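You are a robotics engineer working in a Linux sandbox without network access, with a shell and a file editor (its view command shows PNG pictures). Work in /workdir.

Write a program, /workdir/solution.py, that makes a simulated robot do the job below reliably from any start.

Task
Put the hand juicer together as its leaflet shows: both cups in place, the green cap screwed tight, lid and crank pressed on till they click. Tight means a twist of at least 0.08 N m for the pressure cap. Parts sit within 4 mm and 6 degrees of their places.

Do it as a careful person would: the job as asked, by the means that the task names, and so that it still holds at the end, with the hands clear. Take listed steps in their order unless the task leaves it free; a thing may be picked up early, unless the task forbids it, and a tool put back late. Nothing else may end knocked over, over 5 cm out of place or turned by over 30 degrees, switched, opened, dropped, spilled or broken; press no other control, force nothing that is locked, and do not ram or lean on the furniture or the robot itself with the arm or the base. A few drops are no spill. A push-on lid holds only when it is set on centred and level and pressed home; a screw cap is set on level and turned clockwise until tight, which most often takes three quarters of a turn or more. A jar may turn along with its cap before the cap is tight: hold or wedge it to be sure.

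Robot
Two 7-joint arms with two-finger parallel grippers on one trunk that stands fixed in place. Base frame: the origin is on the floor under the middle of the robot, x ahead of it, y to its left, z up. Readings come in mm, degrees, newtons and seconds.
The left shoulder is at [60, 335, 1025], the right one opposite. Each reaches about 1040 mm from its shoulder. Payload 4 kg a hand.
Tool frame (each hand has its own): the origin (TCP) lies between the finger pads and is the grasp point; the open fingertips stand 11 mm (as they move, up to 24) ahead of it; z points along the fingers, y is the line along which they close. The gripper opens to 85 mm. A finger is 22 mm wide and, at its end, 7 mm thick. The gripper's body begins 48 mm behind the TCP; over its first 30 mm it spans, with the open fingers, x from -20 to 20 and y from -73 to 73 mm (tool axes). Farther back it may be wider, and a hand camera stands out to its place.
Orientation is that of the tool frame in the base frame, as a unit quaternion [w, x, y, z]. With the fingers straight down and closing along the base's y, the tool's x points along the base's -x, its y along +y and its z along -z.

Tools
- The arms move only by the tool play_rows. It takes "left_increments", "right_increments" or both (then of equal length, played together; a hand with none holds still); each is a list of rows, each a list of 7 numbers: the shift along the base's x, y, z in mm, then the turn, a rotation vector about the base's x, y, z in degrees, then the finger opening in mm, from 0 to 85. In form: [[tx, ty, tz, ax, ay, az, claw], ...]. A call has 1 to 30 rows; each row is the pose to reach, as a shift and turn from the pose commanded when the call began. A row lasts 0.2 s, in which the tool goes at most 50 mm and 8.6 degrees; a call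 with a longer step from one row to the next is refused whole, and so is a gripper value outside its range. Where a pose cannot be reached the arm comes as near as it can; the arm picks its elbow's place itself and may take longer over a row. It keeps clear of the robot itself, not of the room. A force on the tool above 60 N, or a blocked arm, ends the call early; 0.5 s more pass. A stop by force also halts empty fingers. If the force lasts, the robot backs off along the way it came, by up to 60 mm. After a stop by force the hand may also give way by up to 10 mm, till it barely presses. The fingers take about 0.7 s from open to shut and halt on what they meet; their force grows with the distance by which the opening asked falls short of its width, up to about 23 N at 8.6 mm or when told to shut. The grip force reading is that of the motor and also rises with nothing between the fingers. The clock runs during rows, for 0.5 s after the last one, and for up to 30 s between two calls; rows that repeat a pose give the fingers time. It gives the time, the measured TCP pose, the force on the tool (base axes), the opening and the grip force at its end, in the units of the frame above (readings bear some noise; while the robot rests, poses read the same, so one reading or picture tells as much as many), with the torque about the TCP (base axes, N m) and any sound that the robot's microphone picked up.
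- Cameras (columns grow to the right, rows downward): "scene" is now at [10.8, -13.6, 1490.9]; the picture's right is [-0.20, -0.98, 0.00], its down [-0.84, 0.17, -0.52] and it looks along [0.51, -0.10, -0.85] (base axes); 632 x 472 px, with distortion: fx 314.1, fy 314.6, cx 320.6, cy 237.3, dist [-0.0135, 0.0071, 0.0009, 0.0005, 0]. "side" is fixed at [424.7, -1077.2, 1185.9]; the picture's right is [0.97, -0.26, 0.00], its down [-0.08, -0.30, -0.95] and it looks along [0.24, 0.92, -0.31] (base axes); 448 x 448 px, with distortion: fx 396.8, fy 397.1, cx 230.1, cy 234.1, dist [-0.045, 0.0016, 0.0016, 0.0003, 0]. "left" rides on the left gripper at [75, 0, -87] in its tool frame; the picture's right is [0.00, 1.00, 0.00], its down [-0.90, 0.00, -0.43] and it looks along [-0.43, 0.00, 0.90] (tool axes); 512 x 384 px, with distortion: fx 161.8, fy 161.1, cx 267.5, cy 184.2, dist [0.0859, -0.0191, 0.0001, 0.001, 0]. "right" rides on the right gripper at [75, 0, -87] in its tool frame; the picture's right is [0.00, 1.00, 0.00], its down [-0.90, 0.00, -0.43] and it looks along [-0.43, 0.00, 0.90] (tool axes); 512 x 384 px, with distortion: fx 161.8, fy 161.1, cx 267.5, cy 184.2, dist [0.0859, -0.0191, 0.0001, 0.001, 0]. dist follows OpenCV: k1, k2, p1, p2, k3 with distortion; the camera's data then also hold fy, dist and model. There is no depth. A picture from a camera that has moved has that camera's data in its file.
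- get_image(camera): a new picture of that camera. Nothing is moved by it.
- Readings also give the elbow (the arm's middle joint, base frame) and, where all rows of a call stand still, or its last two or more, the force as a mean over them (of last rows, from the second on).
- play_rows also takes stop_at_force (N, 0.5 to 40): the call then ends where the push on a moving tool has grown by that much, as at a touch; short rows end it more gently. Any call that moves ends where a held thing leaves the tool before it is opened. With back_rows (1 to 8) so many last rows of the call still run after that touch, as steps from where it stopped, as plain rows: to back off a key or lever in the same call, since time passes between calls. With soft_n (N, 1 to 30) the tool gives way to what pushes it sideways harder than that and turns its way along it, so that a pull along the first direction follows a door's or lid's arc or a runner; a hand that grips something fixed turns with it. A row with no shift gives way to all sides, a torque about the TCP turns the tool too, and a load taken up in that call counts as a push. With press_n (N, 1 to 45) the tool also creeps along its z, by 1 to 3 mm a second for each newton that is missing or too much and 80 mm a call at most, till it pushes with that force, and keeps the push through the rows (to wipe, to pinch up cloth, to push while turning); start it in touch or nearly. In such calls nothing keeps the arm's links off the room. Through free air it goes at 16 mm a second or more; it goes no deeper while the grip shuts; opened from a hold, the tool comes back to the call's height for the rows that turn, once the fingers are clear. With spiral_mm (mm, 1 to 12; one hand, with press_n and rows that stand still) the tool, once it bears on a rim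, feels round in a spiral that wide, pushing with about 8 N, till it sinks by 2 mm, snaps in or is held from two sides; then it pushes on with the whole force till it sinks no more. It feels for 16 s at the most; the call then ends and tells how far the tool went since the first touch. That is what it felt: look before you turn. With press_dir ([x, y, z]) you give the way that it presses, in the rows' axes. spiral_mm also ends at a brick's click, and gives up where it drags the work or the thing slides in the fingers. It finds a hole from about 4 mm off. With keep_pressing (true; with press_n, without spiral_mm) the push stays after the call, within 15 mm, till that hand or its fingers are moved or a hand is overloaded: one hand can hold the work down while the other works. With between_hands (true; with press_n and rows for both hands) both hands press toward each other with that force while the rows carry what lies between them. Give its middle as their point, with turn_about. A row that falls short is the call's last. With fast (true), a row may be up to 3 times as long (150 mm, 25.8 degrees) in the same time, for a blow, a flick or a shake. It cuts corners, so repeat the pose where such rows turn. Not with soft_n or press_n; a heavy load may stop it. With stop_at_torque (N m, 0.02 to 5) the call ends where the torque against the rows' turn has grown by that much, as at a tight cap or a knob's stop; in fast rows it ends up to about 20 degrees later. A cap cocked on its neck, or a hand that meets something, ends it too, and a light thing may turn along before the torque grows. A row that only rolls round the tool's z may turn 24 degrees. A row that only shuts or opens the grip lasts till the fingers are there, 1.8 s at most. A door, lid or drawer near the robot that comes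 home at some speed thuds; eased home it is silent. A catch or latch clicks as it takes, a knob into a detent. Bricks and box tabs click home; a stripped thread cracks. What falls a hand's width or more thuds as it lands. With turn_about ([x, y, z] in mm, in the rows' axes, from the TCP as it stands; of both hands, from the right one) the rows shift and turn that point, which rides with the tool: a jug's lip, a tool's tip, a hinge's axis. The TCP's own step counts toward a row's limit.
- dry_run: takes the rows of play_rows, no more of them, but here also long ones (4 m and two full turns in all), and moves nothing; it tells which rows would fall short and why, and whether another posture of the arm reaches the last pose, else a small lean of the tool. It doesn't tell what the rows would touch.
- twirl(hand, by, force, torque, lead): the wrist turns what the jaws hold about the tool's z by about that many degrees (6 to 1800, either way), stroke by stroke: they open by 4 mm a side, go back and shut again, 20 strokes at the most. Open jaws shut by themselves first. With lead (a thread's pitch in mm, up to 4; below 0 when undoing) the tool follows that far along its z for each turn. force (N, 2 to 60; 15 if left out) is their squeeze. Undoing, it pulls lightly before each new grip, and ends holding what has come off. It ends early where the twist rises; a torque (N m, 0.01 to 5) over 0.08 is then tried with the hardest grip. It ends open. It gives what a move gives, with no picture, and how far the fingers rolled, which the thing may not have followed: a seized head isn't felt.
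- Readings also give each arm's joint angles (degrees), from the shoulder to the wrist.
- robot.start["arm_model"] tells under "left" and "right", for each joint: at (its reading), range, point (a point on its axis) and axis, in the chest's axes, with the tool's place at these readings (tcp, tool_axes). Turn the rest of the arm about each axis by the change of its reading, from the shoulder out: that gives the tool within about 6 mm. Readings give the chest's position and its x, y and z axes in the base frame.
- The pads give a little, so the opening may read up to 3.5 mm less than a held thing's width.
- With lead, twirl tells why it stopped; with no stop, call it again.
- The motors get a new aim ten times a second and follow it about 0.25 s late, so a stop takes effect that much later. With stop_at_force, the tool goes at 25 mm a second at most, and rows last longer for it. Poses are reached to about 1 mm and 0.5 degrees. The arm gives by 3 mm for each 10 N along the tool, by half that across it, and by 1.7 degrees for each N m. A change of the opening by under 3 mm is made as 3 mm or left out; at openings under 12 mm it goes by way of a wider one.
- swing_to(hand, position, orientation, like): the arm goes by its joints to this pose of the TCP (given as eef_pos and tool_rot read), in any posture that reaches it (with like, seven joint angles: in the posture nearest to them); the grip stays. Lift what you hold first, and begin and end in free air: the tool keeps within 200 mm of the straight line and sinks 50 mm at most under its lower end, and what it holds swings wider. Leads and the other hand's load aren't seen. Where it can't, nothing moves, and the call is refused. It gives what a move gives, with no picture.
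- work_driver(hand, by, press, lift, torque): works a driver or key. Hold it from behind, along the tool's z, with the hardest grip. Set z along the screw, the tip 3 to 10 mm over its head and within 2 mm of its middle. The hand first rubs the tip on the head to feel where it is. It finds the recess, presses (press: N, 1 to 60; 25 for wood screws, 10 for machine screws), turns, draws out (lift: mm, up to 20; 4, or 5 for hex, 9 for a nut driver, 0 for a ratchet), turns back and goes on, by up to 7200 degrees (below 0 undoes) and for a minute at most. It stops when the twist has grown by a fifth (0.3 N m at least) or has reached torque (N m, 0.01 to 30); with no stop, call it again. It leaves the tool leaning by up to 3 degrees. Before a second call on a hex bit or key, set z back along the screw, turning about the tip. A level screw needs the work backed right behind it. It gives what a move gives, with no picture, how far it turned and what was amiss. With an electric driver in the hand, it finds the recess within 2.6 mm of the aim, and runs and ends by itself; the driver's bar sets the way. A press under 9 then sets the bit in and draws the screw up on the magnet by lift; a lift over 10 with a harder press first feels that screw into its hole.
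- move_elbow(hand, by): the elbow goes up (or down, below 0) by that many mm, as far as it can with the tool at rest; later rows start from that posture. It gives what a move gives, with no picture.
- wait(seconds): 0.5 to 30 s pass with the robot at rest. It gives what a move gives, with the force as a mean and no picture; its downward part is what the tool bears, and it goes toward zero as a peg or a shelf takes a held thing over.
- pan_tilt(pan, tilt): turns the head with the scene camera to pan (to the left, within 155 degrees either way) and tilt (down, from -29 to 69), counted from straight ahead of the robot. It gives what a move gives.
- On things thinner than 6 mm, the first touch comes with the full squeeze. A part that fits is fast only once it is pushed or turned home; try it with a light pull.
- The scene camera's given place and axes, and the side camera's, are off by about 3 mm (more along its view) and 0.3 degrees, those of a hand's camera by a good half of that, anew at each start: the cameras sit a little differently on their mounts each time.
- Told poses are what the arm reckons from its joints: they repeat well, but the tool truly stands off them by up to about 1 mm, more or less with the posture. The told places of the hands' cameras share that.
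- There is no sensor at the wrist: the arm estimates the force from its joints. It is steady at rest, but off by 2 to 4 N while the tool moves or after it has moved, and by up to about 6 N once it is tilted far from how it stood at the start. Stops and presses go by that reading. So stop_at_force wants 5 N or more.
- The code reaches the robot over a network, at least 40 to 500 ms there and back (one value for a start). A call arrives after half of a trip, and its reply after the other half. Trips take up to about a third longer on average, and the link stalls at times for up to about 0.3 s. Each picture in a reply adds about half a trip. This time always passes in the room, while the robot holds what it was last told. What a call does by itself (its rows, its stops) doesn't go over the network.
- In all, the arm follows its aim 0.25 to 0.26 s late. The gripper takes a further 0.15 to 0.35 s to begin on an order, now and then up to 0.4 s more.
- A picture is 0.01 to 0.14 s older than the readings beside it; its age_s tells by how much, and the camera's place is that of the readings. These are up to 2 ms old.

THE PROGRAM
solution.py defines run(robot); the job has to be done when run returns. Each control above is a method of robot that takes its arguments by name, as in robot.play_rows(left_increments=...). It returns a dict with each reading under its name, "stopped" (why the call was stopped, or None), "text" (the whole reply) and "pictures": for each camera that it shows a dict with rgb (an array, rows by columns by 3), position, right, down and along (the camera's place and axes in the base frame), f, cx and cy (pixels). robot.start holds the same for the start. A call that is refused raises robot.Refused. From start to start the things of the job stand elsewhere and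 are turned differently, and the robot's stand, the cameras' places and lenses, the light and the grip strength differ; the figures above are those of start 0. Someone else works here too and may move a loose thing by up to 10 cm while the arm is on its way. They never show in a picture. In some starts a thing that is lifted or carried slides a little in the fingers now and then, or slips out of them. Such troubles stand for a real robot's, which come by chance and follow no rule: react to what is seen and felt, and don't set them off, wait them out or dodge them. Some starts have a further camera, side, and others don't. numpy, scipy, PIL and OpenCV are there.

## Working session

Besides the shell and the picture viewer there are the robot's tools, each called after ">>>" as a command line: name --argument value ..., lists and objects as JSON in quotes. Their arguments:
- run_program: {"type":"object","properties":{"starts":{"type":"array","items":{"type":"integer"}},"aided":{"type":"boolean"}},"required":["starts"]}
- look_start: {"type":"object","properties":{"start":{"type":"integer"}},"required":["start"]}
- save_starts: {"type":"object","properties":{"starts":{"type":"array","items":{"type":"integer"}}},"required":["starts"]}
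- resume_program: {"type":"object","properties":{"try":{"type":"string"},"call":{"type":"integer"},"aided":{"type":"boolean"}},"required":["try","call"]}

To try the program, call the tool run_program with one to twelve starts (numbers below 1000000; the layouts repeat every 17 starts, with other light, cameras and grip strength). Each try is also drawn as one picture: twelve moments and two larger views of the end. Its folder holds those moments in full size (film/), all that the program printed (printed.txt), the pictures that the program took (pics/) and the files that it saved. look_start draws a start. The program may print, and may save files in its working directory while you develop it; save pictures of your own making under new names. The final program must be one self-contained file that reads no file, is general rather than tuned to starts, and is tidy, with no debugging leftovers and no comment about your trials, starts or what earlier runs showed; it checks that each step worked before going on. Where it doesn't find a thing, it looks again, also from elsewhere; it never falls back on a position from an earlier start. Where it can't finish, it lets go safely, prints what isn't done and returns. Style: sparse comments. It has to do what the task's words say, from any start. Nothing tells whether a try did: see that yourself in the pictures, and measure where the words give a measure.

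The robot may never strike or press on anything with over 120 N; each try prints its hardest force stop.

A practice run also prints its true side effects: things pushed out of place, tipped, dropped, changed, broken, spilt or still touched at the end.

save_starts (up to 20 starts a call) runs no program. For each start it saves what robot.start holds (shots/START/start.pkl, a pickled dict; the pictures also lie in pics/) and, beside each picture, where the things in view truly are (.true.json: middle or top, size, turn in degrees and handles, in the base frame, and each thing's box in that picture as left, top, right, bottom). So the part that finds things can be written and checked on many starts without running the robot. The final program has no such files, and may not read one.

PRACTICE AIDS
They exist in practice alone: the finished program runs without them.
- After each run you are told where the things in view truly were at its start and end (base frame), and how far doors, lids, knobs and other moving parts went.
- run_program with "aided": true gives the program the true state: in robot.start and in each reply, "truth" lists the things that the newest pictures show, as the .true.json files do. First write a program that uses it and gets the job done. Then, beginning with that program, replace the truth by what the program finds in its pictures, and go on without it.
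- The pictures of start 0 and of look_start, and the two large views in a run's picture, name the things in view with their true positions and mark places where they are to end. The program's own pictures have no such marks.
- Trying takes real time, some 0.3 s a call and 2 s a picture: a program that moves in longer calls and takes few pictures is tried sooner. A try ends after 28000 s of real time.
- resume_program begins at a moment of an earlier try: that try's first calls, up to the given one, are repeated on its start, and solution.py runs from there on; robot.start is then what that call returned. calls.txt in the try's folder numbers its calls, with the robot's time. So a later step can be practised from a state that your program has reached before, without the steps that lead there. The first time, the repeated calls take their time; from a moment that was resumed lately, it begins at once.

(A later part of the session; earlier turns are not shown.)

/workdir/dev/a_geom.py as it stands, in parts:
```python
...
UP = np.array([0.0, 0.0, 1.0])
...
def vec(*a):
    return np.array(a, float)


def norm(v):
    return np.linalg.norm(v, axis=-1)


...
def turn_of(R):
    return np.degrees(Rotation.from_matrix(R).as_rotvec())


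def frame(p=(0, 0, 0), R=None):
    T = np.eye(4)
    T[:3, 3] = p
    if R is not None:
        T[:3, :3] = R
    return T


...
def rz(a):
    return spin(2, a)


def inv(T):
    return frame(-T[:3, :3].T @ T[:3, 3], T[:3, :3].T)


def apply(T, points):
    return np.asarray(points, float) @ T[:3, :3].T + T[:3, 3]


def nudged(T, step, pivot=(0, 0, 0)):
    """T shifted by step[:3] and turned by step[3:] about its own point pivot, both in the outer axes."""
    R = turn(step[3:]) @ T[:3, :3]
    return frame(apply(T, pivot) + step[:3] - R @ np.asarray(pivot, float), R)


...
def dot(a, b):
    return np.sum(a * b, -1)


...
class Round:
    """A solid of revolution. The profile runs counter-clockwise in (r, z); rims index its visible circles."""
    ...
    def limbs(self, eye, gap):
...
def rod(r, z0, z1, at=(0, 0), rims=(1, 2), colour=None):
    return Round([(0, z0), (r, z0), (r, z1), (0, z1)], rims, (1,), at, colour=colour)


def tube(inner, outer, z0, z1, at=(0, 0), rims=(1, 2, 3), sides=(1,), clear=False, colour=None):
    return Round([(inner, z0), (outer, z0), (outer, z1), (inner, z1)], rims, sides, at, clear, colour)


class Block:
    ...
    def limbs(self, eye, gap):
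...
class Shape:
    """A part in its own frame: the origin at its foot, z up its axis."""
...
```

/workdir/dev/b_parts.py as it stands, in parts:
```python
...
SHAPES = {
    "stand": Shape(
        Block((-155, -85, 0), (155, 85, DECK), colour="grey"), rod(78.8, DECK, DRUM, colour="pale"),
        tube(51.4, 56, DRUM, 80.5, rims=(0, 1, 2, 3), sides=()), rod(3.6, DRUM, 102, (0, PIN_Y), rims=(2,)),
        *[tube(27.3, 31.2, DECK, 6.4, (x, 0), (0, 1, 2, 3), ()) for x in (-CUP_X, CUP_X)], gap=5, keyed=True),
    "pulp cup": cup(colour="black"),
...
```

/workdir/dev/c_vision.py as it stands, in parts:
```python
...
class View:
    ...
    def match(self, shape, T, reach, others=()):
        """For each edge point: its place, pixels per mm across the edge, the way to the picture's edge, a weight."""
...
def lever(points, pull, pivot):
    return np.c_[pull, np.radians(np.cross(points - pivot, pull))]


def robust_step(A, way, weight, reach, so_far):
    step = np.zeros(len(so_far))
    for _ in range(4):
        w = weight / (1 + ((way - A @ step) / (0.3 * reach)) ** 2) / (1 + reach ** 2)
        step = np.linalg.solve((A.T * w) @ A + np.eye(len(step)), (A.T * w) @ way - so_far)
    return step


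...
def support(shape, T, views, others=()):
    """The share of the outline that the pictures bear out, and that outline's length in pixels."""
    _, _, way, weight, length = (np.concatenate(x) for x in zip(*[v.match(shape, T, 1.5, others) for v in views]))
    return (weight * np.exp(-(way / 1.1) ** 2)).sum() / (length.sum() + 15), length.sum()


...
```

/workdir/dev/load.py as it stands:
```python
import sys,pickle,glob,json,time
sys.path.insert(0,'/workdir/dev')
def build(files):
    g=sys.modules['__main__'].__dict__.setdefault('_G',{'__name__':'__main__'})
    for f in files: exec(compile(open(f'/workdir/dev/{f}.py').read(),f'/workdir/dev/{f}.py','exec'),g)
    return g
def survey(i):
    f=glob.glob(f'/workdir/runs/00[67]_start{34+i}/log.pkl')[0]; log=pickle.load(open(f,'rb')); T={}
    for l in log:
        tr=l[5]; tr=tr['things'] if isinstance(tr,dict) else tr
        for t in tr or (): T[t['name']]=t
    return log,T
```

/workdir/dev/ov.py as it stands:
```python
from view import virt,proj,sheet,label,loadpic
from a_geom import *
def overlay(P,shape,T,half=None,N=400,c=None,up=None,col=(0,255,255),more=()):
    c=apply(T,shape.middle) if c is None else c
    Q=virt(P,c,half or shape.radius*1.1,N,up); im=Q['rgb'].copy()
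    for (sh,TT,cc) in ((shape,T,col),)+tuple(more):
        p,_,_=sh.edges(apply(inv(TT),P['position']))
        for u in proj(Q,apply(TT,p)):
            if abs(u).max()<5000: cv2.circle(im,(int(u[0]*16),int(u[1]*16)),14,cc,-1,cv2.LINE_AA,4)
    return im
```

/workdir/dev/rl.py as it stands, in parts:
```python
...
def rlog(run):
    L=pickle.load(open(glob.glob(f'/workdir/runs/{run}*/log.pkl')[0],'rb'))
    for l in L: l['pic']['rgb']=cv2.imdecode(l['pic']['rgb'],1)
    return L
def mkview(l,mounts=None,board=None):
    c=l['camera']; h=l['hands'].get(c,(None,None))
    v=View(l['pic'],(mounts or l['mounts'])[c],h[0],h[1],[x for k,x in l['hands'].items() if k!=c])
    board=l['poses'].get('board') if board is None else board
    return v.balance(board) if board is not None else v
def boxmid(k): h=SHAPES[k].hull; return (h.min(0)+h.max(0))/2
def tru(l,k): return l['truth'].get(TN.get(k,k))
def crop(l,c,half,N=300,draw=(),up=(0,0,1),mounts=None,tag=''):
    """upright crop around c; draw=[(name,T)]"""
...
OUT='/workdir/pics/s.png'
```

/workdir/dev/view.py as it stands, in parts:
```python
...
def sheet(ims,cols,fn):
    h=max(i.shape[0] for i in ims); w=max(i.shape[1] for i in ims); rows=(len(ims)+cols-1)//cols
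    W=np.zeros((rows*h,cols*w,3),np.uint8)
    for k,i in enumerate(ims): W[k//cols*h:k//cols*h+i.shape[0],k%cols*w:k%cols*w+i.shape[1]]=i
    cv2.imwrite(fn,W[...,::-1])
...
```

>>> run_program --starts '[43,60,19]' --aided true

```text
start 43: the program ran to its end; ended at 92 s after 45 calls; force stops 0; side effects: none; picture: runs/012_start43/film.png
truly, at the start (base frame, mm): juicer stand middle [588.0, -52.0, 804.0], turned -90.0 degrees; juice cup middle [485.0, -260.0, 784.0], turned 165.0 degrees; juicer bowl middle [589.0, 324.0, 792.0], turned -89.0 degrees; seal ring middle [447.0, 94.0, 756.0], turned -26.0 degrees; auger middle [505.0, -385.0, 823.0], turned 139.0 degrees; strainer middle [664.0, -272.0, 788.0], turned -90.0 degrees; pulp cup middle [428.0, 230.0, 784.0], turned 58.0 degrees; pusher middle [747.0, -182.0, 761.0], turned 111.0 degrees; juicer lid middle [662.0, -416.0, 779.0], turned 143.0 degrees; crank middle [448.0, -46.0, 773.0], turned 0.0 degrees; pressure cap middle [478.0, 315.0, 761.0], turned 62.0 degrees; juicer board middle [568.0, -52.0, 748.0], turned -90.0 degrees
truly, at the end (base frame, mm): juicer stand middle [588.0, -52.0, 804.0], turned -90.0 degrees; juice cup middle [485.0, -260.0, 784.0], turned 165.0 degrees; juicer bowl middle [589.0, 324.0, 792.0], turned -89.0 degrees; seal ring middle [447.0, 94.0, 756.0], turned -26.0 degrees; auger middle [505.0, -385.0, 823.0], turned 139.0 degrees; strainer middle [664.0, -272.0, 788.0], turned -90.0 degrees; pulp cup middle [587.0, 65.0, 790.0], turned 134.0 degrees; pusher middle [747.0, -182.0, 761.0], turned 111.0 degrees; juicer lid middle [662.0, -416.0, 779.0], turned 143.0 degrees; crank middle [448.0, -46.0, 773.0], turned 0.0 degrees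; pressure cap middle [478.0, 315.0, 761.0], turned 62.0 degrees; juicer board middle [568.0, -52.0, 748.0], turned -90.0 degrees
26 60s located pulp cup: score=0.67 err[0.5 -0.8 -0.4] tilt 0:0
26 60s plan pulp cup: arm=left kind=[0 0 0] cost=0.05 final=True opening=78.50 goal=[587.6 65.6 756.1] err[0.5 -0.8 -0.4] tilt 0:0
29 66s pregrasp pulp cup: score=0.52 err[0.4 -0.9 -0.8] tilt 0:0
32 72s gripped pulp cup: width=56.90 expected=56.50 err[0.4 -0.9 -0.8] tilt 0:0
34 73s in hand pulp cup: support=[0.77 331.6] moved=[1.4 -0.04 0.29 -0.10 0.34 0.00] err[-0.1 -1.1 -0.4] tilt 1:1
   [37] right hand out of reach, approached as far as the arm can: row 13 (row 13: the arm would meet the other arm; short by 22.0 mm and 2.0 degrees)
38 83s in hand pulp cup: support=[0.53 400.3] moved=[-1.1 0.05 0.15 0.09 -0.04 0.00] err[0.0 -0.5 -0.9] tilt 0:0
38 83s base stand:  err[0.4 -1.5 -1.1] tilt 0:0 yaw 0.5
41 88s lowered pulp cup: left=2.22 height=1.21 stopped=None force=[-1.5 -1.0 4.0] text=.0]
left joints allow a turn about the tool's z of: [160.0, 0.0]
chest position: [-0.1, -0.1, 1024.9]
chest axes: [[1.0, 0.0, 0.0001], [0.0, 1.0, 0.0], [-0.0001, 0.0, 1.0]]
head pan, tilt: [0.0, 50.0] err[0.0 1.5 12.1] tilt 0:0
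45 92s seated pulp cup:  err[0.4 -0.4 -1.9] tilt 0:0
iment
    checkpoint(job,name); job.install(name)
                          ~~~~~~~~~~~^^^^^^
  File "solution.py", line 1346, in install
    views = self.locate(name)
  File "solution.py", line 1221, in locate
    views = self.close_views(name)
  File "solution.py", line 1207, in close_views
    self.park(min(arms, key=lambda arm: arm.sign * target[1]))
    ~~~~~~~~~^^^^^^^^^^^^^^^^^^^^^^^^^^^^^^^^^^^^^^^^^^^^^^^^^
  File "solution.py", line 1237, in park
    self.travel(arm, arm.home)
    ~~~~~~~~~~~^^^^^^^^^^^^^^^
  File "solution.py", line 1232, in travel
    if self.rig.go(arm, Planner(self.rig, self.world, name).route(arm, T, load)):
                        ~~~~~~~~~~~~~~~~~~~~~~~~~~~~~~~~~~~~~~~~~^^^^^^^^^^^^^^
  File "solution.py", line 1035, in route
    raise Trouble("there is no clear way for the %s hand" % arm.side)
<run_path>.Trouble: there is no clear way for the left hand

start 60: the program ran to its end; ended at 210 s after 121 calls; force stops 0; side effects: none; picture: runs/012_start60/film.png
truly, at the start (base frame, mm): juicer stand middle [588.0, -52.0, 804.0], turned -90.0 degrees; juice cup middle [485.0, -260.0, 784.0], turned 165.0 degrees; juicer bowl middle [589.0, 324.0, 792.0], turned -89.0 degrees; seal ring middle [447.0, 94.0, 756.0], turned -26.0 degrees; auger middle [505.0, -385.0, 823.0], turned 139.0 degrees; strainer middle [664.0, -272.0, 788.0], turned -90.0 degrees; pulp cup middle [428.0, 230.0, 784.0], turned 58.0 degrees; pusher middle [747.0, -182.0, 761.0], turned 111.0 degrees; juicer lid middle [662.0, -416.0, 779.0], turned 143.0 degrees; crank middle [448.0, -46.0, 773.0], turned 0.0 degrees; pressure cap middle [478.0, 315.0, 761.0], turned 62.0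 degrees; juicer board middle [568.0, -52.0, 748.0], turned -90.0 degrees
truly, at the end (base frame, mm): juicer stand middle [588.0, -52.0, 804.0], turned -90.0 degrees; juice cup middle [588.0, -170.0, 790.0], turned 150.0 degrees; juicer bowl middle [597.0, -54.0, 872.0], turned -89.0 degrees; seal ring middle [447.0, 94.0, 756.0], turned -26.0 degrees; auger middle [505.0, -385.0, 823.0], turned 139.0 degrees; strainer middle [664.0, -272.0, 788.0], turned -90.0 degrees; pulp cup middle [587.0, 65.0, 790.0], turned 134.0 degrees; pusher middle [747.0, -182.0, 761.0], turned 111.0 degrees; juicer lid middle [662.0, -416.0, 779.0], turned 143.0 degrees; crank middle [448.0, -46.0, 773.0], turned 0.0 degrees; pressure cap middle [584.0, 50.0, 870.0], turned 79.0 degrees; juicer board middle [568.0, -52.0, 748.0], turned -90.0 degrees
position: [0.0, -0.0, 1024.7]
chest axes: [[1.0, 0.0, 0.0001], [0.0, 1.0, 0.0], [-0.0001, 0.0, 1.0]]
head pan, tilt: [0.0, 50.0] err[1.7 0.1 11.4] tilt 0:0
70 125s seated juice cup:  err[-1.0 0.2 -1.9] tilt 0:0
75 136s located bowl: score=0.30 err[1.3 3.1 3.6] tilt 2:0 yaw 0.4
75 136s plan bowl: arm=left kind=[0 0 0] cost=0.44 final=True opening=32 goal=[586.2 -51.9 828.2] err[1.3 3.1 3.6] tilt 2:0 yaw 0.4
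78 144s pregrasp bowl: score=0.17 err[1.2 3.1 3.6] tilt 2:0 yaw 0.2
81 148s gripped bowl: width=10.10 expected=10 err[2.2 2.1 3.6] tilt 2:0 yaw 0.2
83 150s in hand bowl: support=[0.31 996.5] moved=[2.0 0.50 0.53 -0.30 -2.6 -1.6] err[1.0 1.4 3.7] tilt 1:1 yaw 1.7
87 156s in hand bowl: support=[0.30 2119.6] moved=[1.4 -0.56 1.6 1.3 0.02 0.41] err[2.1 -0.3 2.3] tilt 1:1 yaw 1.3
87 156s base stand:  err[-1.0 1.1 -1.4] tilt 0:0 yaw 0.2
   [91] stopped: stopped in row 5 (left hand): the force on the tool changed by as much as was asked; the commanded pose now lies on the row's line, as far a
91 162s lowered bowl: left=7.99 height=6.94 stopped=stopped in row 5 (left hand): the force on the tool changed by as much as was asked; the commanded pose now lies on the row's line, as far along as the tool got force=[-0.20 -1.2 -2.8] text= 0.0, 1.0]]
head pan, tilt: [0.0, 50.0]
stopped in row 5 (left hand): the force on the tool changed by as much as was asked; the commanded pose now lies on the row's line, as far along as the tool got err[1.1 -3.3 24.3] tilt 1:0 yaw 1.3
95 165s seated bowl:  err[1.5 0.1 -4.1] tilt 0:0 yaw 1.2
100 175s located cap: score=0.49 err[0.3 1.2 -0.0] tilt 0:0
100 175s plan cap: arm=left kind=[0 0 0] cost=0.06 final=True opening=51 goal=[586.6 53.1 849.9] err[0.3 1.2 -0.0] tilt 0:0
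103 181s pregrasp cap: score=0.43 err[-0.1 1.2 -0.1] tilt 0:0
106 187s gripped cap: width=29.70 expected=29 err[-0.1 0.2 -0.1] tilt 0:1
108 188s in hand cap: support=[0.54 127.9] moved=[-0.70 1.2 1.8 -0.07 1.3 0.00] err[-0.3 1.2 -1.5] tilt 1:1
113 201s in hand cap: support=[0.46 176.8] moved=[0.06 -0.41 0.16 0.03 0.50 -0.00] err[-0.3 1.1 -1.4] tilt 0:2
113 201s base bowl:  err[2.6 -0.1 -4.0] tilt 0:0 yaw 0.8
117 207s lowered cap: left=2.95 height=-0.98 stopped=None force=[-3.0 7.0 5.3] text=joints allow a turn about the tool's z of: [120.0, -290.0]
chest position: [-0.1, 0.2, 1024.7]
chest axes: [[1.0, 0.0, 0.0002], [0.0, 1.0, -0.0002], [-0.0002, 0.0002, 1.0]]
head pan, tilt: [0.0, 50.0] err[-2.3 -1.9 20.6] tilt 0:12
121 210s seated cap:  err[4.4 3.0 -11.0] tilt 0:0

start 19: the program ran to its end; ended at 270 s after 139 calls; force stops 0; side effects: none; picture: runs/012_start19/film.png
truly, at the start (base frame, mm): juicer stand middle [617.0, -75.0, 804.0], turned -91.0 degrees; juice cup middle [570.0, -409.0, 784.0], turned -82.0 degrees; juicer bowl middle [517.0, 289.0, 792.0], turned -94.0 degrees; seal ring middle [470.0, 104.0, 756.0], turned -142.0 degrees; auger middle [431.0, -403.0, 823.0], turned 48.0 degrees; strainer middle [687.0, -297.0, 788.0], turned -91.0 degrees; pulp cup middle [474.0, -110.0, 784.0], turned -90.0 degrees; pusher middle [738.0, -117.0, 773.0], turned 102.0 degrees; juicer lid middle [702.0, -438.0, 779.0], turned -96.0 degrees; crank middle [631.0, 111.0, 765.0], turned 48.0 degrees; pressure cap middle [755.0, 171.0, 761.0], turned -122.0 degrees; juicer board middle [597.0, -74.0, 748.0], turned -91.0 degrees
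truly, at the end (base frame, mm): juicer stand middle [617.0, -75.0, 804.0], turned -91.0 degrees; juice cup middle [613.0, -192.0, 790.0], turned -69.0 degrees; juicer bowl middle [627.0, -77.0, 872.0], turned -90.0 degrees; seal ring middle [470.0, 104.0, 756.0], turned -142.0 degrees; auger middle [431.0, -403.0, 823.0], turned 48.0 degrees; strainer middle [687.0, -297.0, 788.0], turned -91.0 degrees; pulp cup middle [619.0, 43.0, 790.0], turned 13.0 degrees; pusher middle [738.0, -117.0, 773.0], turned 102.0 degrees; juicer lid middle [702.0, -438.0, 779.0], turned -96.0 degrees; crank middle [631.0, 111.0, 765.0], turned 48.0 degrees; pressure cap middle [617.0, 27.0, 870.0], turned -109.0 degrees; juicer board middle [597.0, -75.0, 748.0], turned -91.0 degrees; juicer leaflet middle [932.0, -185.0, 873.0], turned -88.0 degrees
] moved=[-0.86 -0.20 -0.17 -0.51 1.5 -0.35] err[1.0 0.0 -0.1] tilt 2:1 yaw 0.2
86 170s base stand:  err[-0.8 -0.5 -1.9] tilt 0:0 yaw -0.4
   [90] stopped: stopped in row 5 (left hand): the force on the tool changed by as much as was asked; the commanded pose now lies on the row's line, as far a
90 178s lowered bowl: left=6.14 height=5.12 stopped=stopped in row 5 (left hand): the force on the tool changed by as much as was asked; the commanded pose now lies on the row's line, as far along as the tool got force=[-0.90 0.60 0.20] text= 0.0, 1.0]]
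head pan, tilt: [0.0, 50.0]
stopped in row 5 (left hand): the force on the tool changed by as much as was asked; the commanded pose now lies on the row's line, as far along as the tool got err[-0.0 1.0 24.9] tilt 2:0 yaw 1.2
94 181s seated bowl:  err[0.7 0.2 -4.6] tilt 0:0 yaw 0.6
99 190s located cap: score=0.53 err[0.5 -0.0 -0.9] tilt 1:0
99 190s plan cap: arm=left kind=[0 8 0] cost=1.75 final=False opening=51 goal=[463.5 -12.7 752.0] err[0.5 -0.0 -0.9] tilt 1:0
102 195s pregrasp cap: score=0.36 err[0.4 -0.0 -0.9] tilt 1:0
105 202s gripped cap: width=28.80 expected=29 err[0.4 -0.0 -0.9] tilt 1:0
107 204s in hand cap: support=[0.57 113.7] moved=[-0.59 0.45 -0.06 -0.06 1.7 -0.01] err[-0.4 0.1 -1.3] tilt 1:0
109 208s in hand cap: support=[0.60 107.5] moved=[0.17 0.11 0.45 -0.09 0.06 -0.01] err[-0.5 -0.5 -2.4] tilt 0:1
118 228s located cap: score=0.52 err[0.0 -0.4 -2.0] tilt 3:0
118 228s plan cap: arm=left kind=[0 0 0] cost=0.05 final=True opening=51 goal=[618.7 28.5 849.4] err[0.0 -0.4 -2.0] tilt 3:0
122 238s pregrasp cap: score=0.51 err[-0.1 -0.4 -2.1] tilt 3:0
125 244s gripped cap: width=29.70 expected=29 err[-0.1 -0.4 -2.1] tilt 3:0
127 246s in hand cap: support=[0.71 115.3] moved=[0.68 0.11 -0.59 -0.35 0.79 0.00] err[0.0 -0.2 -1.5] tilt 2:0
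   [130] right hand out of reach, approached as far as the arm can: row 12 (row 12: the arm would meet the other arm; short by 45.0 mm and 5.0 degrees)
131 257s in hand cap: support=[0.57 123.1] moved=[0.20 0.16 -0.46 -0.01 2.1 -0.00] err[-0.6 -0.5 -1.4] tilt 2:2
131 257s base bowl:  err[1.2 1.1 -4.3] tilt 0:0 yaw -0.0
135 265s lowered cap: left=1.57 height=-1.00 stopped=None force=[-0.90 3.5 5.0] text=joints allow a turn about the tool's z of: [140.0, -20.0]
chest position: [-0.2, -0.0, 1024.8]
chest axes: [[1.0, 0.0, 0.0001], [0.0, 1.0, -0.0001], [-0.0001, 0.0001, 1.0]]
head pan, tilt: [0.0, 50.0] err[-1.6 -3.5 21.6] tilt 2:10
139 269s seated cap:  err[3.4 2.5 -11.3] tilt 0:0
```

```bash
cd /workdir/dev; cat > t.py <<'E'
from rl import *
L=rlog('012_start60')
for k,t in L[-1]['truth'].items(): print(k,{a:b for a,b in t.items() if a not in('name','box')})
print([(l['call'],l['camera'][0]) for l in L[13:]])
sel=[l for l in L if l['call'] in (87,89,92,95,113,115,118,121)]
ims=[]
for l in sel:
    B=L[-1]['poses']['stand']
    if l['call']<100: ims.append(crop(l,apply(B,(0,20,100)),110,400))
    else: ims.append(crop(l,apply(B,(-104,0,115)),45,400))
sheet(ims,4,OUT)
E
python3 t.py
```

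```text
juicer stand {'centre': [588.0, -52.0, 804.0], 'size': [310.0, 170.0, 104.0], 'yaw': -90.0, 'tilt': 0, 'foot_top_z': [752.0, 856.0], 'call': 121}
juice cup {'centre': [588.0, -170.0, 790.0], 'size': [57.0, 57.0, 64.0], 'yaw': 150.0, 'tilt': 0, 'foot_top_z': [758.0, 822.0], 'call': 121}
juicer bowl {'centre': [597.0, -54.0, 872.0], 'size': [256.0, 135.0, 80.0], 'yaw': -89.0, 'tilt': 0, 'foot_top_z': [832.0, 912.0], 'call': 121}
seal ring {'centre': [447.0, 94.0, 756.0], 'size': [40.0, 40.0, 9.0], 'yaw': -26.0, 'tilt': 0, 'foot_top_z': [752.0, 761.0], 'call': 121}
auger {'centre': [505.0, -385.0, 823.0], 'size': [55.0, 55.0, 142.0], 'yaw': 139.0, 'tilt': 0, 'foot_top_z': [752.0, 894.0], 'call': 121}
strainer {'centre': [664.0, -272.0, 788.0], 'size': [92.0, 92.0, 72.0], 'yaw': -90.0, 'tilt': 0, 'foot_top_z': [752.0, 824.0], 'call': 121}
pulp cup {'centre': [587.0, 65.0, 790.0], 'size': [57.0, 57.0, 64.0], 'yaw': 134.0, 'tilt': 0, 'foot_top_z': [758.0, 822.0], 'call': 121}
pusher {'centre': [747.0, -182.0, 761.0], 'size': [34.0, 33.0, 43.0], 'yaw': 111.0, 'tilt': 0, 'foot_top_z': [740.0, 783.0], 'call': 121}
juicer lid {'centre': [662.0, -416.0, 779.0], 'size': [118.0, 118.0, 54.0], 'yaw': 143.0, 'tilt': 0, 'foot_top_z': [752.0, 806.0], 'call': 121}
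crank {'centre': [448.0, -46.0, 773.0], 'size': [27.0, 93.0, 42.0], 'yaw': 0.0, 'tilt': 0, 'foot_top_z': [752.0, 794.0], 'call': 121}
pressure cap {'centre': [584.0, 50.0, 870.0], 'size': [30.0, 29.0, 18.0], 'yaw': 79.0, 'tilt': 0, 'foot_top_z': [861.0, 879.0], 'call': 121}
kitchen cloth {'centre': [638.0, -761.0, 763.0], 'corners': [[525.0, -708.0, 748.0], [606.0, -857.0, 746.0], [715.0, -819.0, 746.0], [710.0, -720.0, 745.0]], 'top_z': 828.0, 'own_corners': [[606.0, -857.0, 746.0], [680.0, -829.0, 741.0], [649.0, -680.0, 741.0], [530.0, -732.0, 741.0]], 'lies_open': 0.24, 'call': 18}
juicer board {'centre': [568.0, -52.0, 748.0], 'size': [820.0, 330.0, 17.0], 'yaw': -90.0, 'tilt': 0, 'foot_top_z': [740.0, 757.0], 'call': 121}
juicer leaflet {'centre': [960.0, -327.0, 873.0], 'size': [420.0, 193.0, 265.0], 'yaw': -87.0, 'tilt': 0, 'foot_top_z': [740.0, 1005.0], 'call': 95}
herb box lid {'centre': [859.0, -780.0, 758.0], 'size': [230.0, 180.0, 36.0], 'yaw': -90.0, 'tilt': 0, 'foot_top_z': [740.0, 776.0], 'call': 18}
[(24, 'l'), (26, 'l'), (29, 'l'), (34, 'l'), (36, 'l'), (38, 'r'), (40, 'r'), (42, 'r'), (45, 'r'), (48, 'r'), (50, 'r'), (53, 'r'), (58, 'r'), (60, 'r'), (63, 'l'), (65, 'l'), (67, 'l'), (70, 'l'), (73, 'l'), (75, 'l'), (78, 'l'), (83, 'l'), (85, 'l'), (87, 'r'), (89, 'r'), (92, 'r'), (95, 'r'), (98, 'l'), (100, 'l'), (103, 'l'), (108, 'l'), (110, 'l'), (113, 'r'), (115, 'r'), (118, 'r'), (121, 'r')]
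```

View /workdir/pics/s.png

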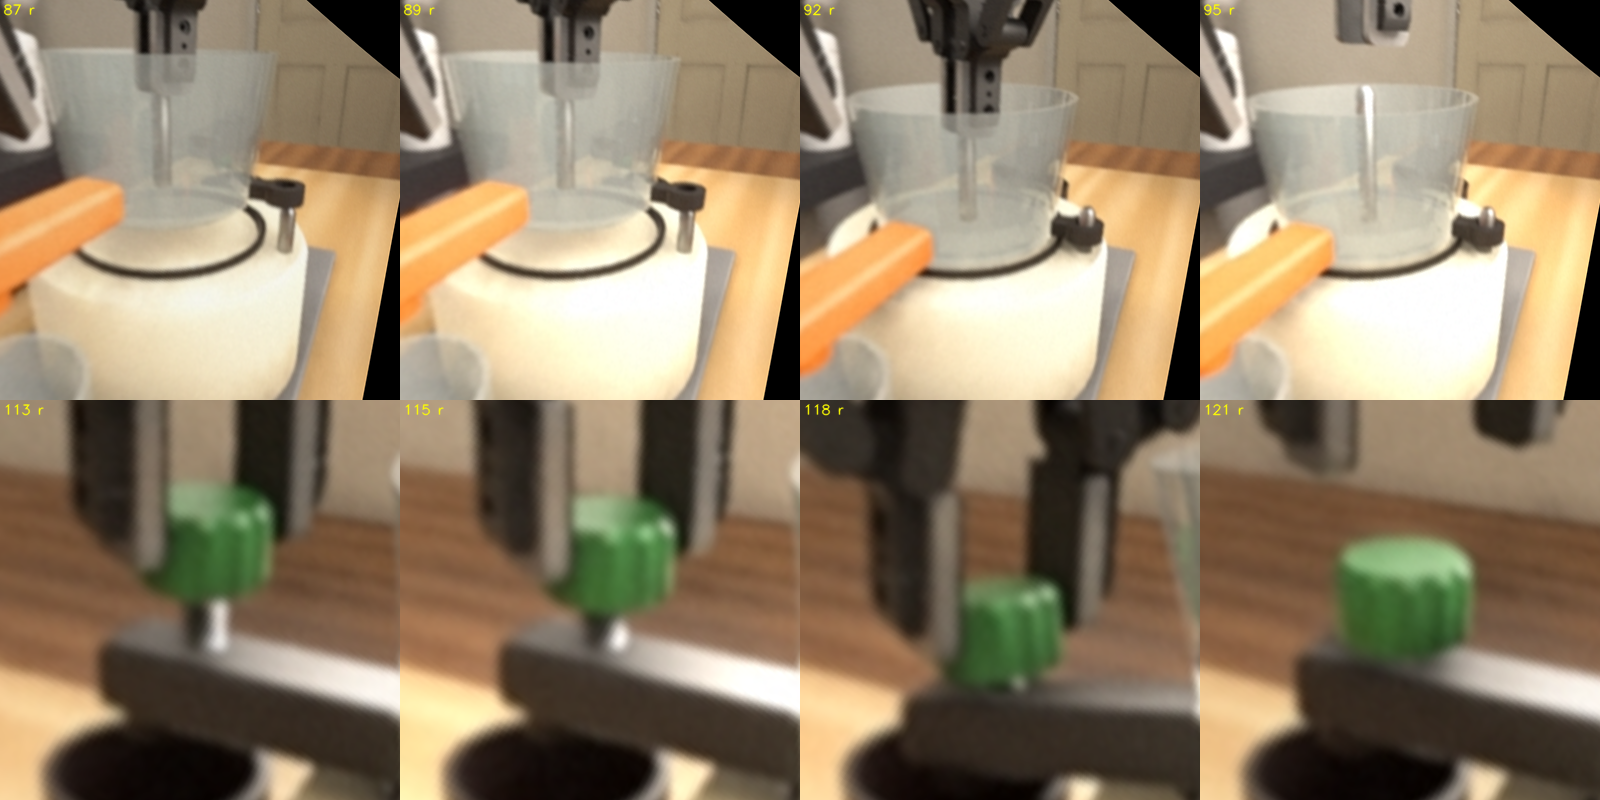

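```bash
cd /workdir/dev; cat >> rl.py <<'E'
def tpose(l,k):
    t=tru(l,k); R=rz(t['yaw']); return frame(vec(*t['centre'])-apply(R,boxmid(k)*vec(1,1,0))-UP*(t['centre'][2]-t['foot_top_z'][0]))@R
E
cat > t.py <<'E'
from rl import *
L=rlog('012_start60')
sel=[l for l in L if l['call'] in (73,75,95)]
ims=[]
for l in sel:
    T=tpose(l,'bowl')
    ims.append(crop(l,apply(T,(0,0,30)),135,600))
for l in sel:
    T=tpose(l,'bowl')
    ims.append(crop(l,apply(T,(0,0,30)),135,600,[('bowl',T)]))
sheet(ims,3,OUT)
E
python3 t.py; cat dims.py fitdims2.py | head -70
```

```text
import sys; sys.path.insert(0,'/workdir/dev')
from a_geom import *
D0={
'stand':(dict(mx=155,my=85,mh=4,R=80,H=84,ri=56,ro=60,rh=3,px=70,pr=3.5,ph=104,cx=118,ci=30,co=33,ch=3),
 lambda d:Shape(Block((-d['mx'],-d['my'],0),(d['mx'],d['my'],d['mh'])),rod(d['R'],d['mh'],d['H']),tube(d['ri'],d['ro'],d['H'],d['H']+d['rh'],rims=(0,1,2,3),sides=()),rod(d['pr'],d['H'],d['ph'],(0,d['px']),rims=(2,)),
   *[tube(d['ci'],d['co'],d['mh'],d['mh']+d['ch'],(s*d['cx'],0),rims=(0,1,2,3),sides=()) for s in(1,-1)],gap=5)),
'cap':(dict(R=14.6,H=18),lambda d:Shape(rod(d['R'],0,d['H']),gap=2)),
'seal':(dict(R=20,H=9,r=6.5),lambda d:Shape(tube(d['r'],d['R'],0,d['H']),gap=2)),
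'pulp':(dict(R=28.5,H=64,r=26,Rb=28.5),lambda d:Shape(Round([(0,0),(d['Rb'],0),(d['R'],d['H']),(d['r'],d['H']),(d['r'],3),(0,3)],(1,2,3),(1,)))),
'juice':(dict(R=28.5,H=64,r=26,Rb=28.5),lambda d:Shape(Round([(0,0),(d['Rb'],0),(d['R'],d['H']),(d['r'],d['H']),(d['r'],3),(0,3)],(1,2,3),(1,),clear=True))),
'pusher':(dict(r=12,h=28,R=16.7,h2=33,R2=15,H=43),lambda d:Shape(Round([(0,0),(d['r'],0),(d['r'],d['h']),(d['R'],d['h']),(d['R'],d['h2']),(d['R2'],d['H']),(0,d['H'])],(1,3,5),(1,3,4)),gap=2)),
'strainer':(dict(rb=21,hb=4,rc=44,hc=63,R=46,H=72,ri=41.5,hole=6.5,rf=19),lambda d:Shape(Round([(d['hole'],0),(d['rb'],0),(d['rb'],d['hb']),(d['rc'],d['hc']),(d['R'],d['hc']),(d['R'],d['H']),(d['ri'],d['H']),(d['ri'],d['hc']),(d['rf'],d['hb']),(d['hole'],d['hb'])],(0,1,4,5,6,8,9),(2,4)))),
'lid':(dict(rl=51,hl=6,R=59,h=24,hole=8,cy=36,cr=16.2,ci=13,H=54),lambda d:Shape(Round([(d['hole'],0),(d['rl'],0),(d['rl'],d['hl']),(d['R'],d['hl']),(d['R'],d['h']),(d['hole'],d['h'])],(1,3,4,5),(1,3)),tube(d['ci'],d['cr'],d['h'],d['H'],(0,d['cy'])))),
'auger':(dict(rb=14,r1=25,h1=66,r2=20,h2=76,rs=6.5,H=142),lambda d:Shape(Round([(0,0),(d['rb'],0),(d['r1'],d['h1']),(d['r2'],d['h2']),(0,d['h2'])],(1,3),(1,2)),rod(d['rs'],d['h2'],d['H']))),
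'crank':(dict(R=13.3,H=22,w=7,a0=1,a1=9,L=76,ky=68,k0=9,k1=11.5,kh=36,k2=9.5,K=42),lambda d:Shape(rod(d['R'],0,d['H']),Block((-d['w'],-d['L'],d['a0']),(d['w'],-10,d['a1'])),Round([(0,d['a1']),(d['k0'],d['a1']),(d['k1'],d['kh']),(d['k2'],d['K']),(0,d['K'])],(1,3),(1,2),(0,-d['ky'])),gap=2)),
'bowl':(dict(Rb=54,R=55,H=80,ri=52,pr=5,ph=68,ox=128,ow=11,o0=8,o1=24,bx=128,bw=13,b0=8,b1=24,sx=100,sr=4.5,sh=36,ey=70,eo=9,ei=5,e0=0,e1=6),
  lambda d:Shape(Round([(0,0),(d['Rb'],0),(d['R'],d['H']),(d['ri'],d['H']),(d['ri'],3),(0,3)],(1,2,3),(1,),clear=True),rod(d['pr'],3,d['ph'],rims=(2,)),Block((54,-d['ow'],d['o0']),(d['ox'],d['ow'],d['o1'])),Block((-d['bx'],-d['bw'],d['b0']),(-54,d['bw'],d['b1'])),rod(d['sr'],d['b1'],d['sh'],(-d['sx'],0)),tube(d['ei'],d['eo'],d['e0'],d['e1'],(0,d['ey'])))),
}
NAME={'stand':'juicer stand','cap':'pressure cap','seal':'seal ring','pulp':'pulp cup','juice':'juice cup','pusher':'pusher','strainer':'strainer','lid':'juicer lid','auger':'auger','crank':'crank','bowl':'juicer bowl'}
OFF={'crank':(0,-33,0),'bowl':(0,12,0)}
def truepose(k,t):
    return frame((t['centre'][0],t['centre'][1],t['foot_top_z'][0]))@rz(t['yaw'])@frame(-vec(*OFF.get(k,(0,0,0))))
from fitdims import *
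from ov import overlay,sheet
import fitdims
d,make=D0['stand']; d.update(H=76.3,ri=51.4,ro=56,rh=4.2,R=78.8,ci=27.3,co=31.2,ch=2.2,mh=4.2,px=68.2,pr=3.6); stand=make(d)
T9,l3=pickle.load(open('../runs/003_start9/log.pkl','rb')); _,l4=pickle.load(open('../runs/004_start9/log.pkl','rb'))
M={c:np.eye(4) for c in HANDS}
def hand(P): return frame(P['position'],np.array([P['right'],P['down'],P['along']]).T)@inv(frame((75,0,-87),ry(-25.5)[:3,:3]@rz(90)[:3,:3]))
LEFT=('juicer bowl','pressure cap','pulp cup','seal ring','crank','juicer stand')
V3=[(n,az,P,View(P,M['left' if n in LEFT else 'right'],hand(P))) for n,el,az,P in l3]
Ts=bundle(stand,truepose('stand',T9['juicer stand']),[v for n,az,P,v in V3 if n in('juicer stand','crank','seal ring','juice cup','strainer','pusher')],(2,2,0,0,0,1))
print(Ts[:3,3],{c:np.round(M[c][:3,3],1) for c in M})
SV=[]
for i in (2,5,7,12,15):
    log,T=survey(i); V,_=mkviews(log); S=bundle(stand,truepose('stand',T['juicer stand']),V,(5,5,0,0,0,2)); SV.append((T,V,S))
D0['bowl'][0].update(Rb=51,R=54,H=76,ri=51.5,ph=77,ey=68,e0=4,e1=11,pr=4.5)
D0['crank'][0].update(H=20,a1=8,w=7.5)
ims=[]
for k in sys.argv[1:]:
    d,make=D0[k]; n=NAME[k]; cases=[]; pics=[]
    kf=3 if k in('bowl','crank','lid') else 0
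    cases.append([truepose(k,T9[n]),[v for m,az,P,v in V3 if m==n and not(k=='bowl' and az==-60)],(),(2,2,0,0,0,kf)])
    pics+=[(0,P,v) for m,az,P,v in V3 if m==n and az==60]
    hv=[]
    for m,kk,P,p,R,o in l4:
        if m==n and kk=='grip': G=inv(frame(p,R))@cases[0][0]
        if m==n and kk in(0,-40):
            v=View(P,M['right' if n in LEFT else 'left'],hand(P)); hv.append(v); Th=frame(p,R)@G
            w=View(P); w.mount=v.mount; w.hand=frame(p,R); w.mask_hand(o); v.free*=w.free
            if kk==0: pics.append((1,P,v))
    if hv: cases.append([Th,hv,(),(2,2,2,1,1,kf)])
    for T,V,S in SV:
        if T[n]['tilt']==0: cases.append([truepose(k,T[n]),[v for v in V if norm(v.eye-T[n]['centre'])<400],[(stand,S)],(2,2,0,0,0,kf)])
    for reach in (3,3,3,2,2,2,1.5,1.5,1.2):
        sh=make(d)
        for c in cases: c[0]=fit(sh,c[0],c[1],c[3],c[2],(reach,reach))
        d=dimstep(make,d,[c[:3] for c in cases],reach,fixed={'bowl':('ox','bx'),'auger':('H',),'lid':('H',),'crank':('K',)}.get(k,('H',)))
    sh=make(d); print(k,d,[round(support(sh,c[0],c[1],c[2])[0],2) for c in cases], np.round(cases[0][0][:3,3]-truepose(k,T9[n])[:3,3],1))
    for j,P,v in pics:
        Q=dict(P,position=v.eye,right=v.pose[:3,0],down=v.pose[:3,1],along=v.pose[:3,2])
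        ims.append(overlay(Q,sh,cases[j][0],sh.radius*(1 if k!='bowl' else .85),380,up=UP))
sheet(ims,5,'../pics/a.png')
```

View /workdir/pics/s.png

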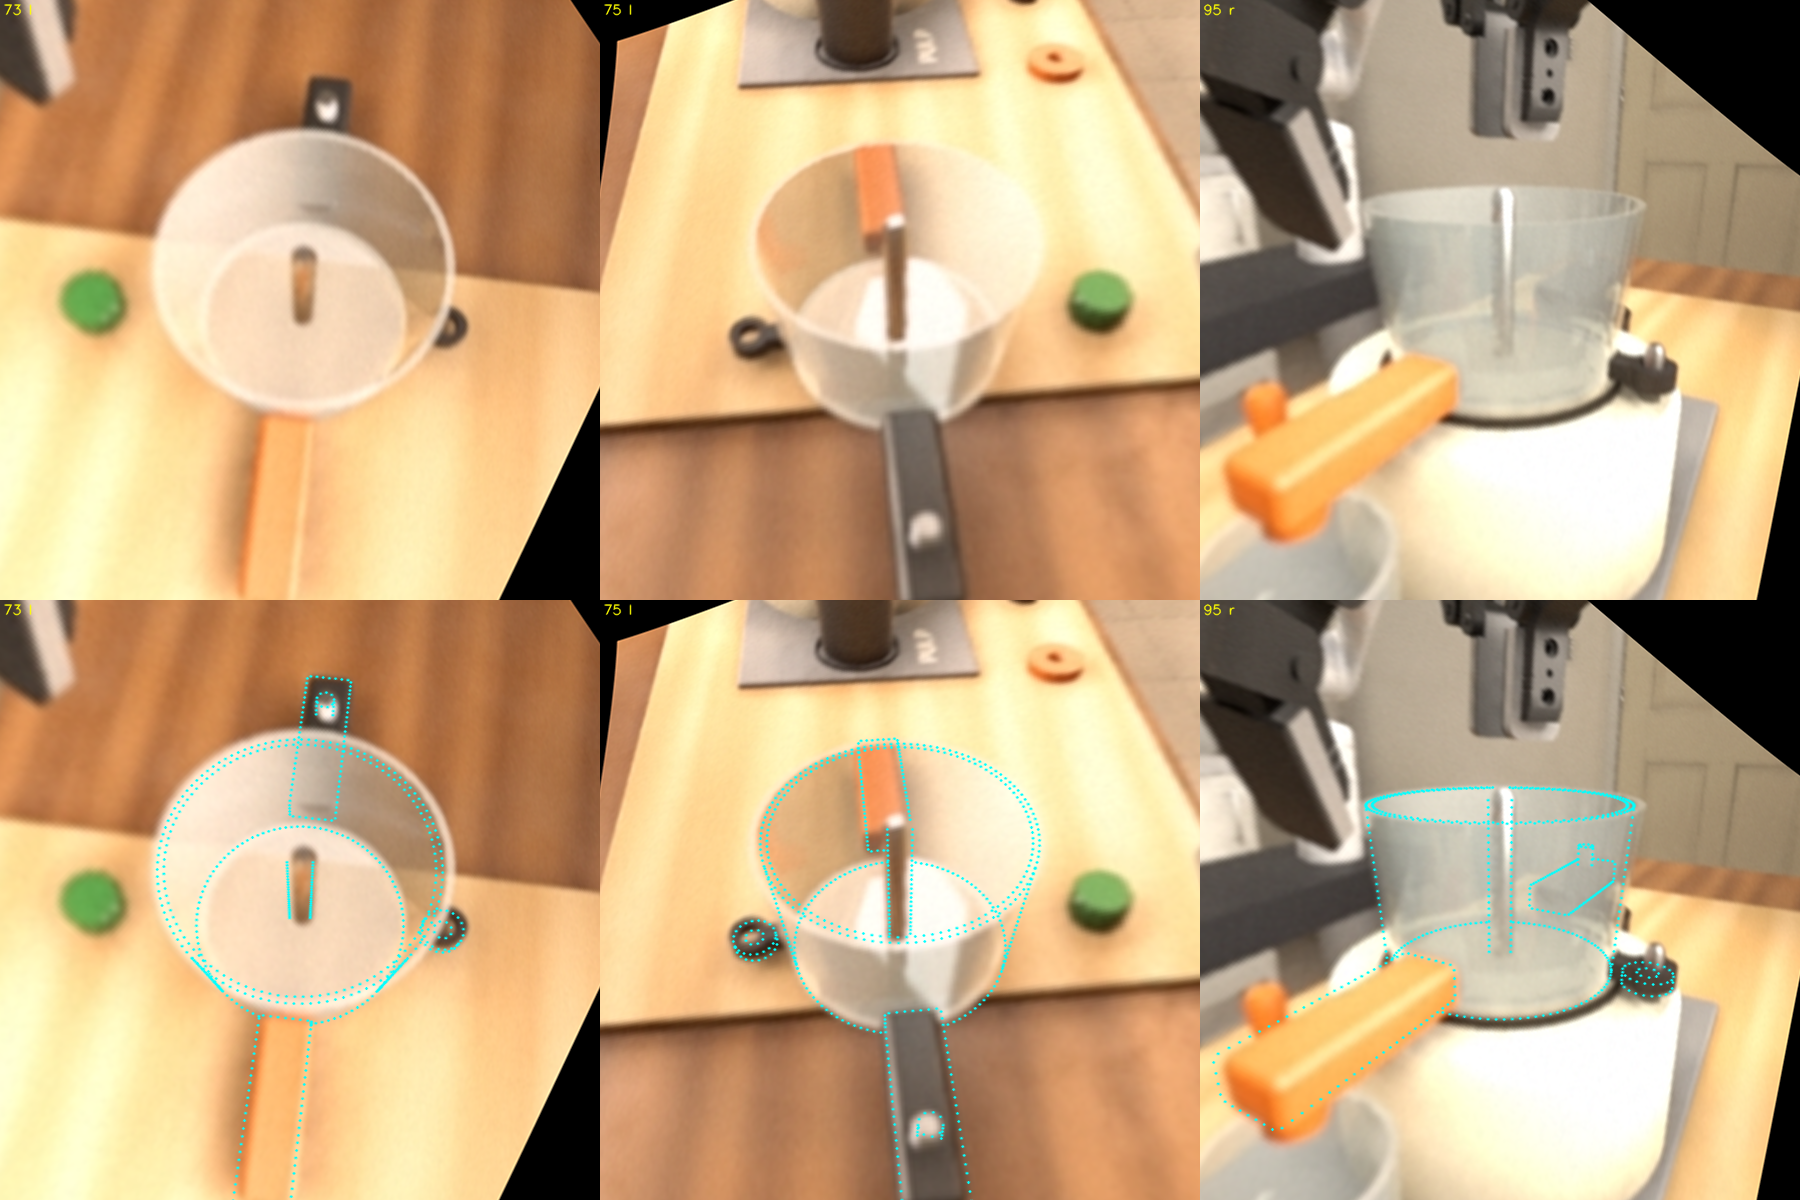

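```bash
cd /workdir/dev; cat > dimfit.py <<'E'
from rl import *
def dimfit(make,d,cases,fixed=(),reaches=(4,3,3,2,2,1.5,1.5,1.2,1.2),prior=2.0):
    """cases: [T,views,others,freedom]"""
    keys=[k for k in d if k not in fixed]; T0=[c[0].copy() for c in cases]; d=dict(d)
    tot=np.zeros(len(keys)+6*len(cases))
    for reach in reaches:
        sh=make(d); alt=[make({**d,k:d[k]+0.05}) for k in keys]; rows=[]
        for ci,(T,views,others,fr) in enumerate(cases):
            for v in views:
                p,pull,way,w,_=v.match(sh,T,reach,others)
                if not len(p): continue
                eye=apply(inv(T),v.eye); loc=apply(inv(T),p)
                A=np.zeros((len(p),len(tot)))
                for j,s2 in enumerate(alt):
                    q=np.vstack([e[0] for e in s2.creases+[e for s in s2.solids for e in s.limbs(eye,s2.gap)]])
                    dist,i=cKDTree(q).query(loc); dv=(q[i]-loc)/0.05*(dist<0.3)[:,None]
                    A[:,j]=dot(pull,dv@T[:3,:3].T)*prior
                o=len(keys)+6*ci; A[:,o:o+6]=lever(p,pull,T[:3,3])*np.array(fr,float)
                rows.append((A,way,w))
        step=robust_step(*(np.concatenate(x) for x in zip(*rows)),reach,tot); tot+=step
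        for j,k in enumerate(keys): d[k]=round(d[k]+step[j]*prior,2)
        for ci,c in enumerate(cases): o=len(keys)+6*ci; c[0]=nudged(c[0],step[o:o+6]*np.array(c[3],float))
    sh=make(d); print({k:round(float(v),1) for k,v in d.items()})
    for c,T in zip(cases,T0): print('  sup %.2f'%support(sh,c[0],c[1],c[2])[0],np.round(apply(inv(T),c[0][:3,3]),1),np.round(turn_of((inv(T)@c[0])[:3,:3]),1))
    return d,sh
E
cat > t.py <<'E'
from dimfit import *
def make(d): return Shape(
  Round([(0,0),(d['Rb'],0),(d['R'],d['H']),(d['ri'],d['H']),(d['rf'],d['hf']),(0,d['hf'])],(1,2,3,4),(1,)),
  Round([(0,3),(5,3),(5,76),(3,80),(0,80)],(),(1,)),
  Block((52,-d['ow'],d['o0']),(d['ox'],d['ow'],d['o1'])),Block((-d['bx'],-d['bw'],d['b0']),(-52,d['bw'],d['b1'])),
  rod(d['sr'],d['b1'],d['sh'],(-d['sx'],0),rims=(2,)),tube(d['ei'],d['eo'],d['e0'],d['e1'],(0,d['ey'])),keyed=True)
d=dict(Rb=51,R=57,H=76,ri=54,rf=48,hf=4,ow=11.4,o0=8.3,o1=22,ox=126,bx=127,bw=11.5,b0=8.3,b1=22,sr=4.3,sh=36,sx=104,ei=4.5,eo=9.8,e0=6,e1=13,ey=68.1)
cases=[];S=[]
for run in ('012_start60','012_start19'):
    L=rlog(run); M=L[-1]['mounts']; g={}
    for l in L[13:]:
        t=tru(l,'bowl')
        if t['call']!=l['call'] or t['tilt'] or t['foot_top_z'][0] not in(752,832) or norm(vec(*l['pic']['position'])-t['centre'])>420: continue
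        g.setdefault((tuple(t['centre']),t['yaw']),[]).append(l)
    for ls in g.values():
        print(run,[l['call'] for l in ls],tru(ls[0],'bowl')['centre'])
        cases.append([tpose(ls[0],'bowl'),[mkview(l,M) for l in ls],[(SHAPES[n],T) for n,T in ls[0]['poses'].items() if n not in('bowl','board')],(2,2,.3,0,0,1)]); S.append(ls)
d,sh=dimfit(make,d,cases)
SHAPES['b2']=sh
ims=[]
for c,ls in zip(cases,S):
    l=min(ls,key=lambda l:norm(vec(*l['pic']['position'])-c[0][:3,3]-UP*40)); ims.append(crop(l,apply(c[0],(0,0,30)),135,500,[('b2',c[0])]))
sheet(ims[:6],3,OUT)
E
python3 t.py
```

```text
012_start60 [24, 26, 29, 34, 36, 73, 75, 78] [589.0, 324.0, 792.0]
012_start60 [95, 98, 103, 108, 110, 113, 115] [597.0, -51.0, 872.0]
012_start60 [121] [597.0, -54.0, 872.0]
012_start19 [24, 36, 38, 40, 42, 45, 62, 64, 66, 69, 72, 74, 77] [517.0, 289.0, 792.0]
012_start19 [94, 97, 99, 102, 107, 109, 116, 118, 122, 127, 129, 131, 133] [627.0, -76.0, 872.0]
012_start19 [139] [627.0, -77.0, 872.0]
{'Rb': 49.4, 'R': 58.3, 'H': 74.3, 'ri': 55.0, 'rf': 47.0, 'hf': 8.7, 'ow': 11.7, 'o0': 7.9, 'o1': 21.9, 'ox': 127.1, 'bx': 126.2, 'bw': 11.5, 'b0': 6.8, 'b1': 22.0, 'sr': 4.4, 'sh': 35.2, 'sx': 103.5, 'ei': 4.3, 'eo': 9.3, 'e0': 6.4, 'e1': 14.6, 'ey': 68.1}
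  sup 0.58 [-1.1  1.3  0.2] [0.  0.  0.2]
  sup 0.51 [-0.4  1.8  0. ] [0.  0.  0.6]
  sup 0.50 [-0.4  0.5 -0.1] [0. 0. 0.]
  sup 0.60 [ 0.3  1.  -0.1] [ 0.   0.  -0.4]
  sup 0.50 [ 0.5  1.5 -0. ] [0.  0.  0.6]
  sup 0.44 [-2.3 -0.6 -0. ] [ 0.   0.  -0.6]
```

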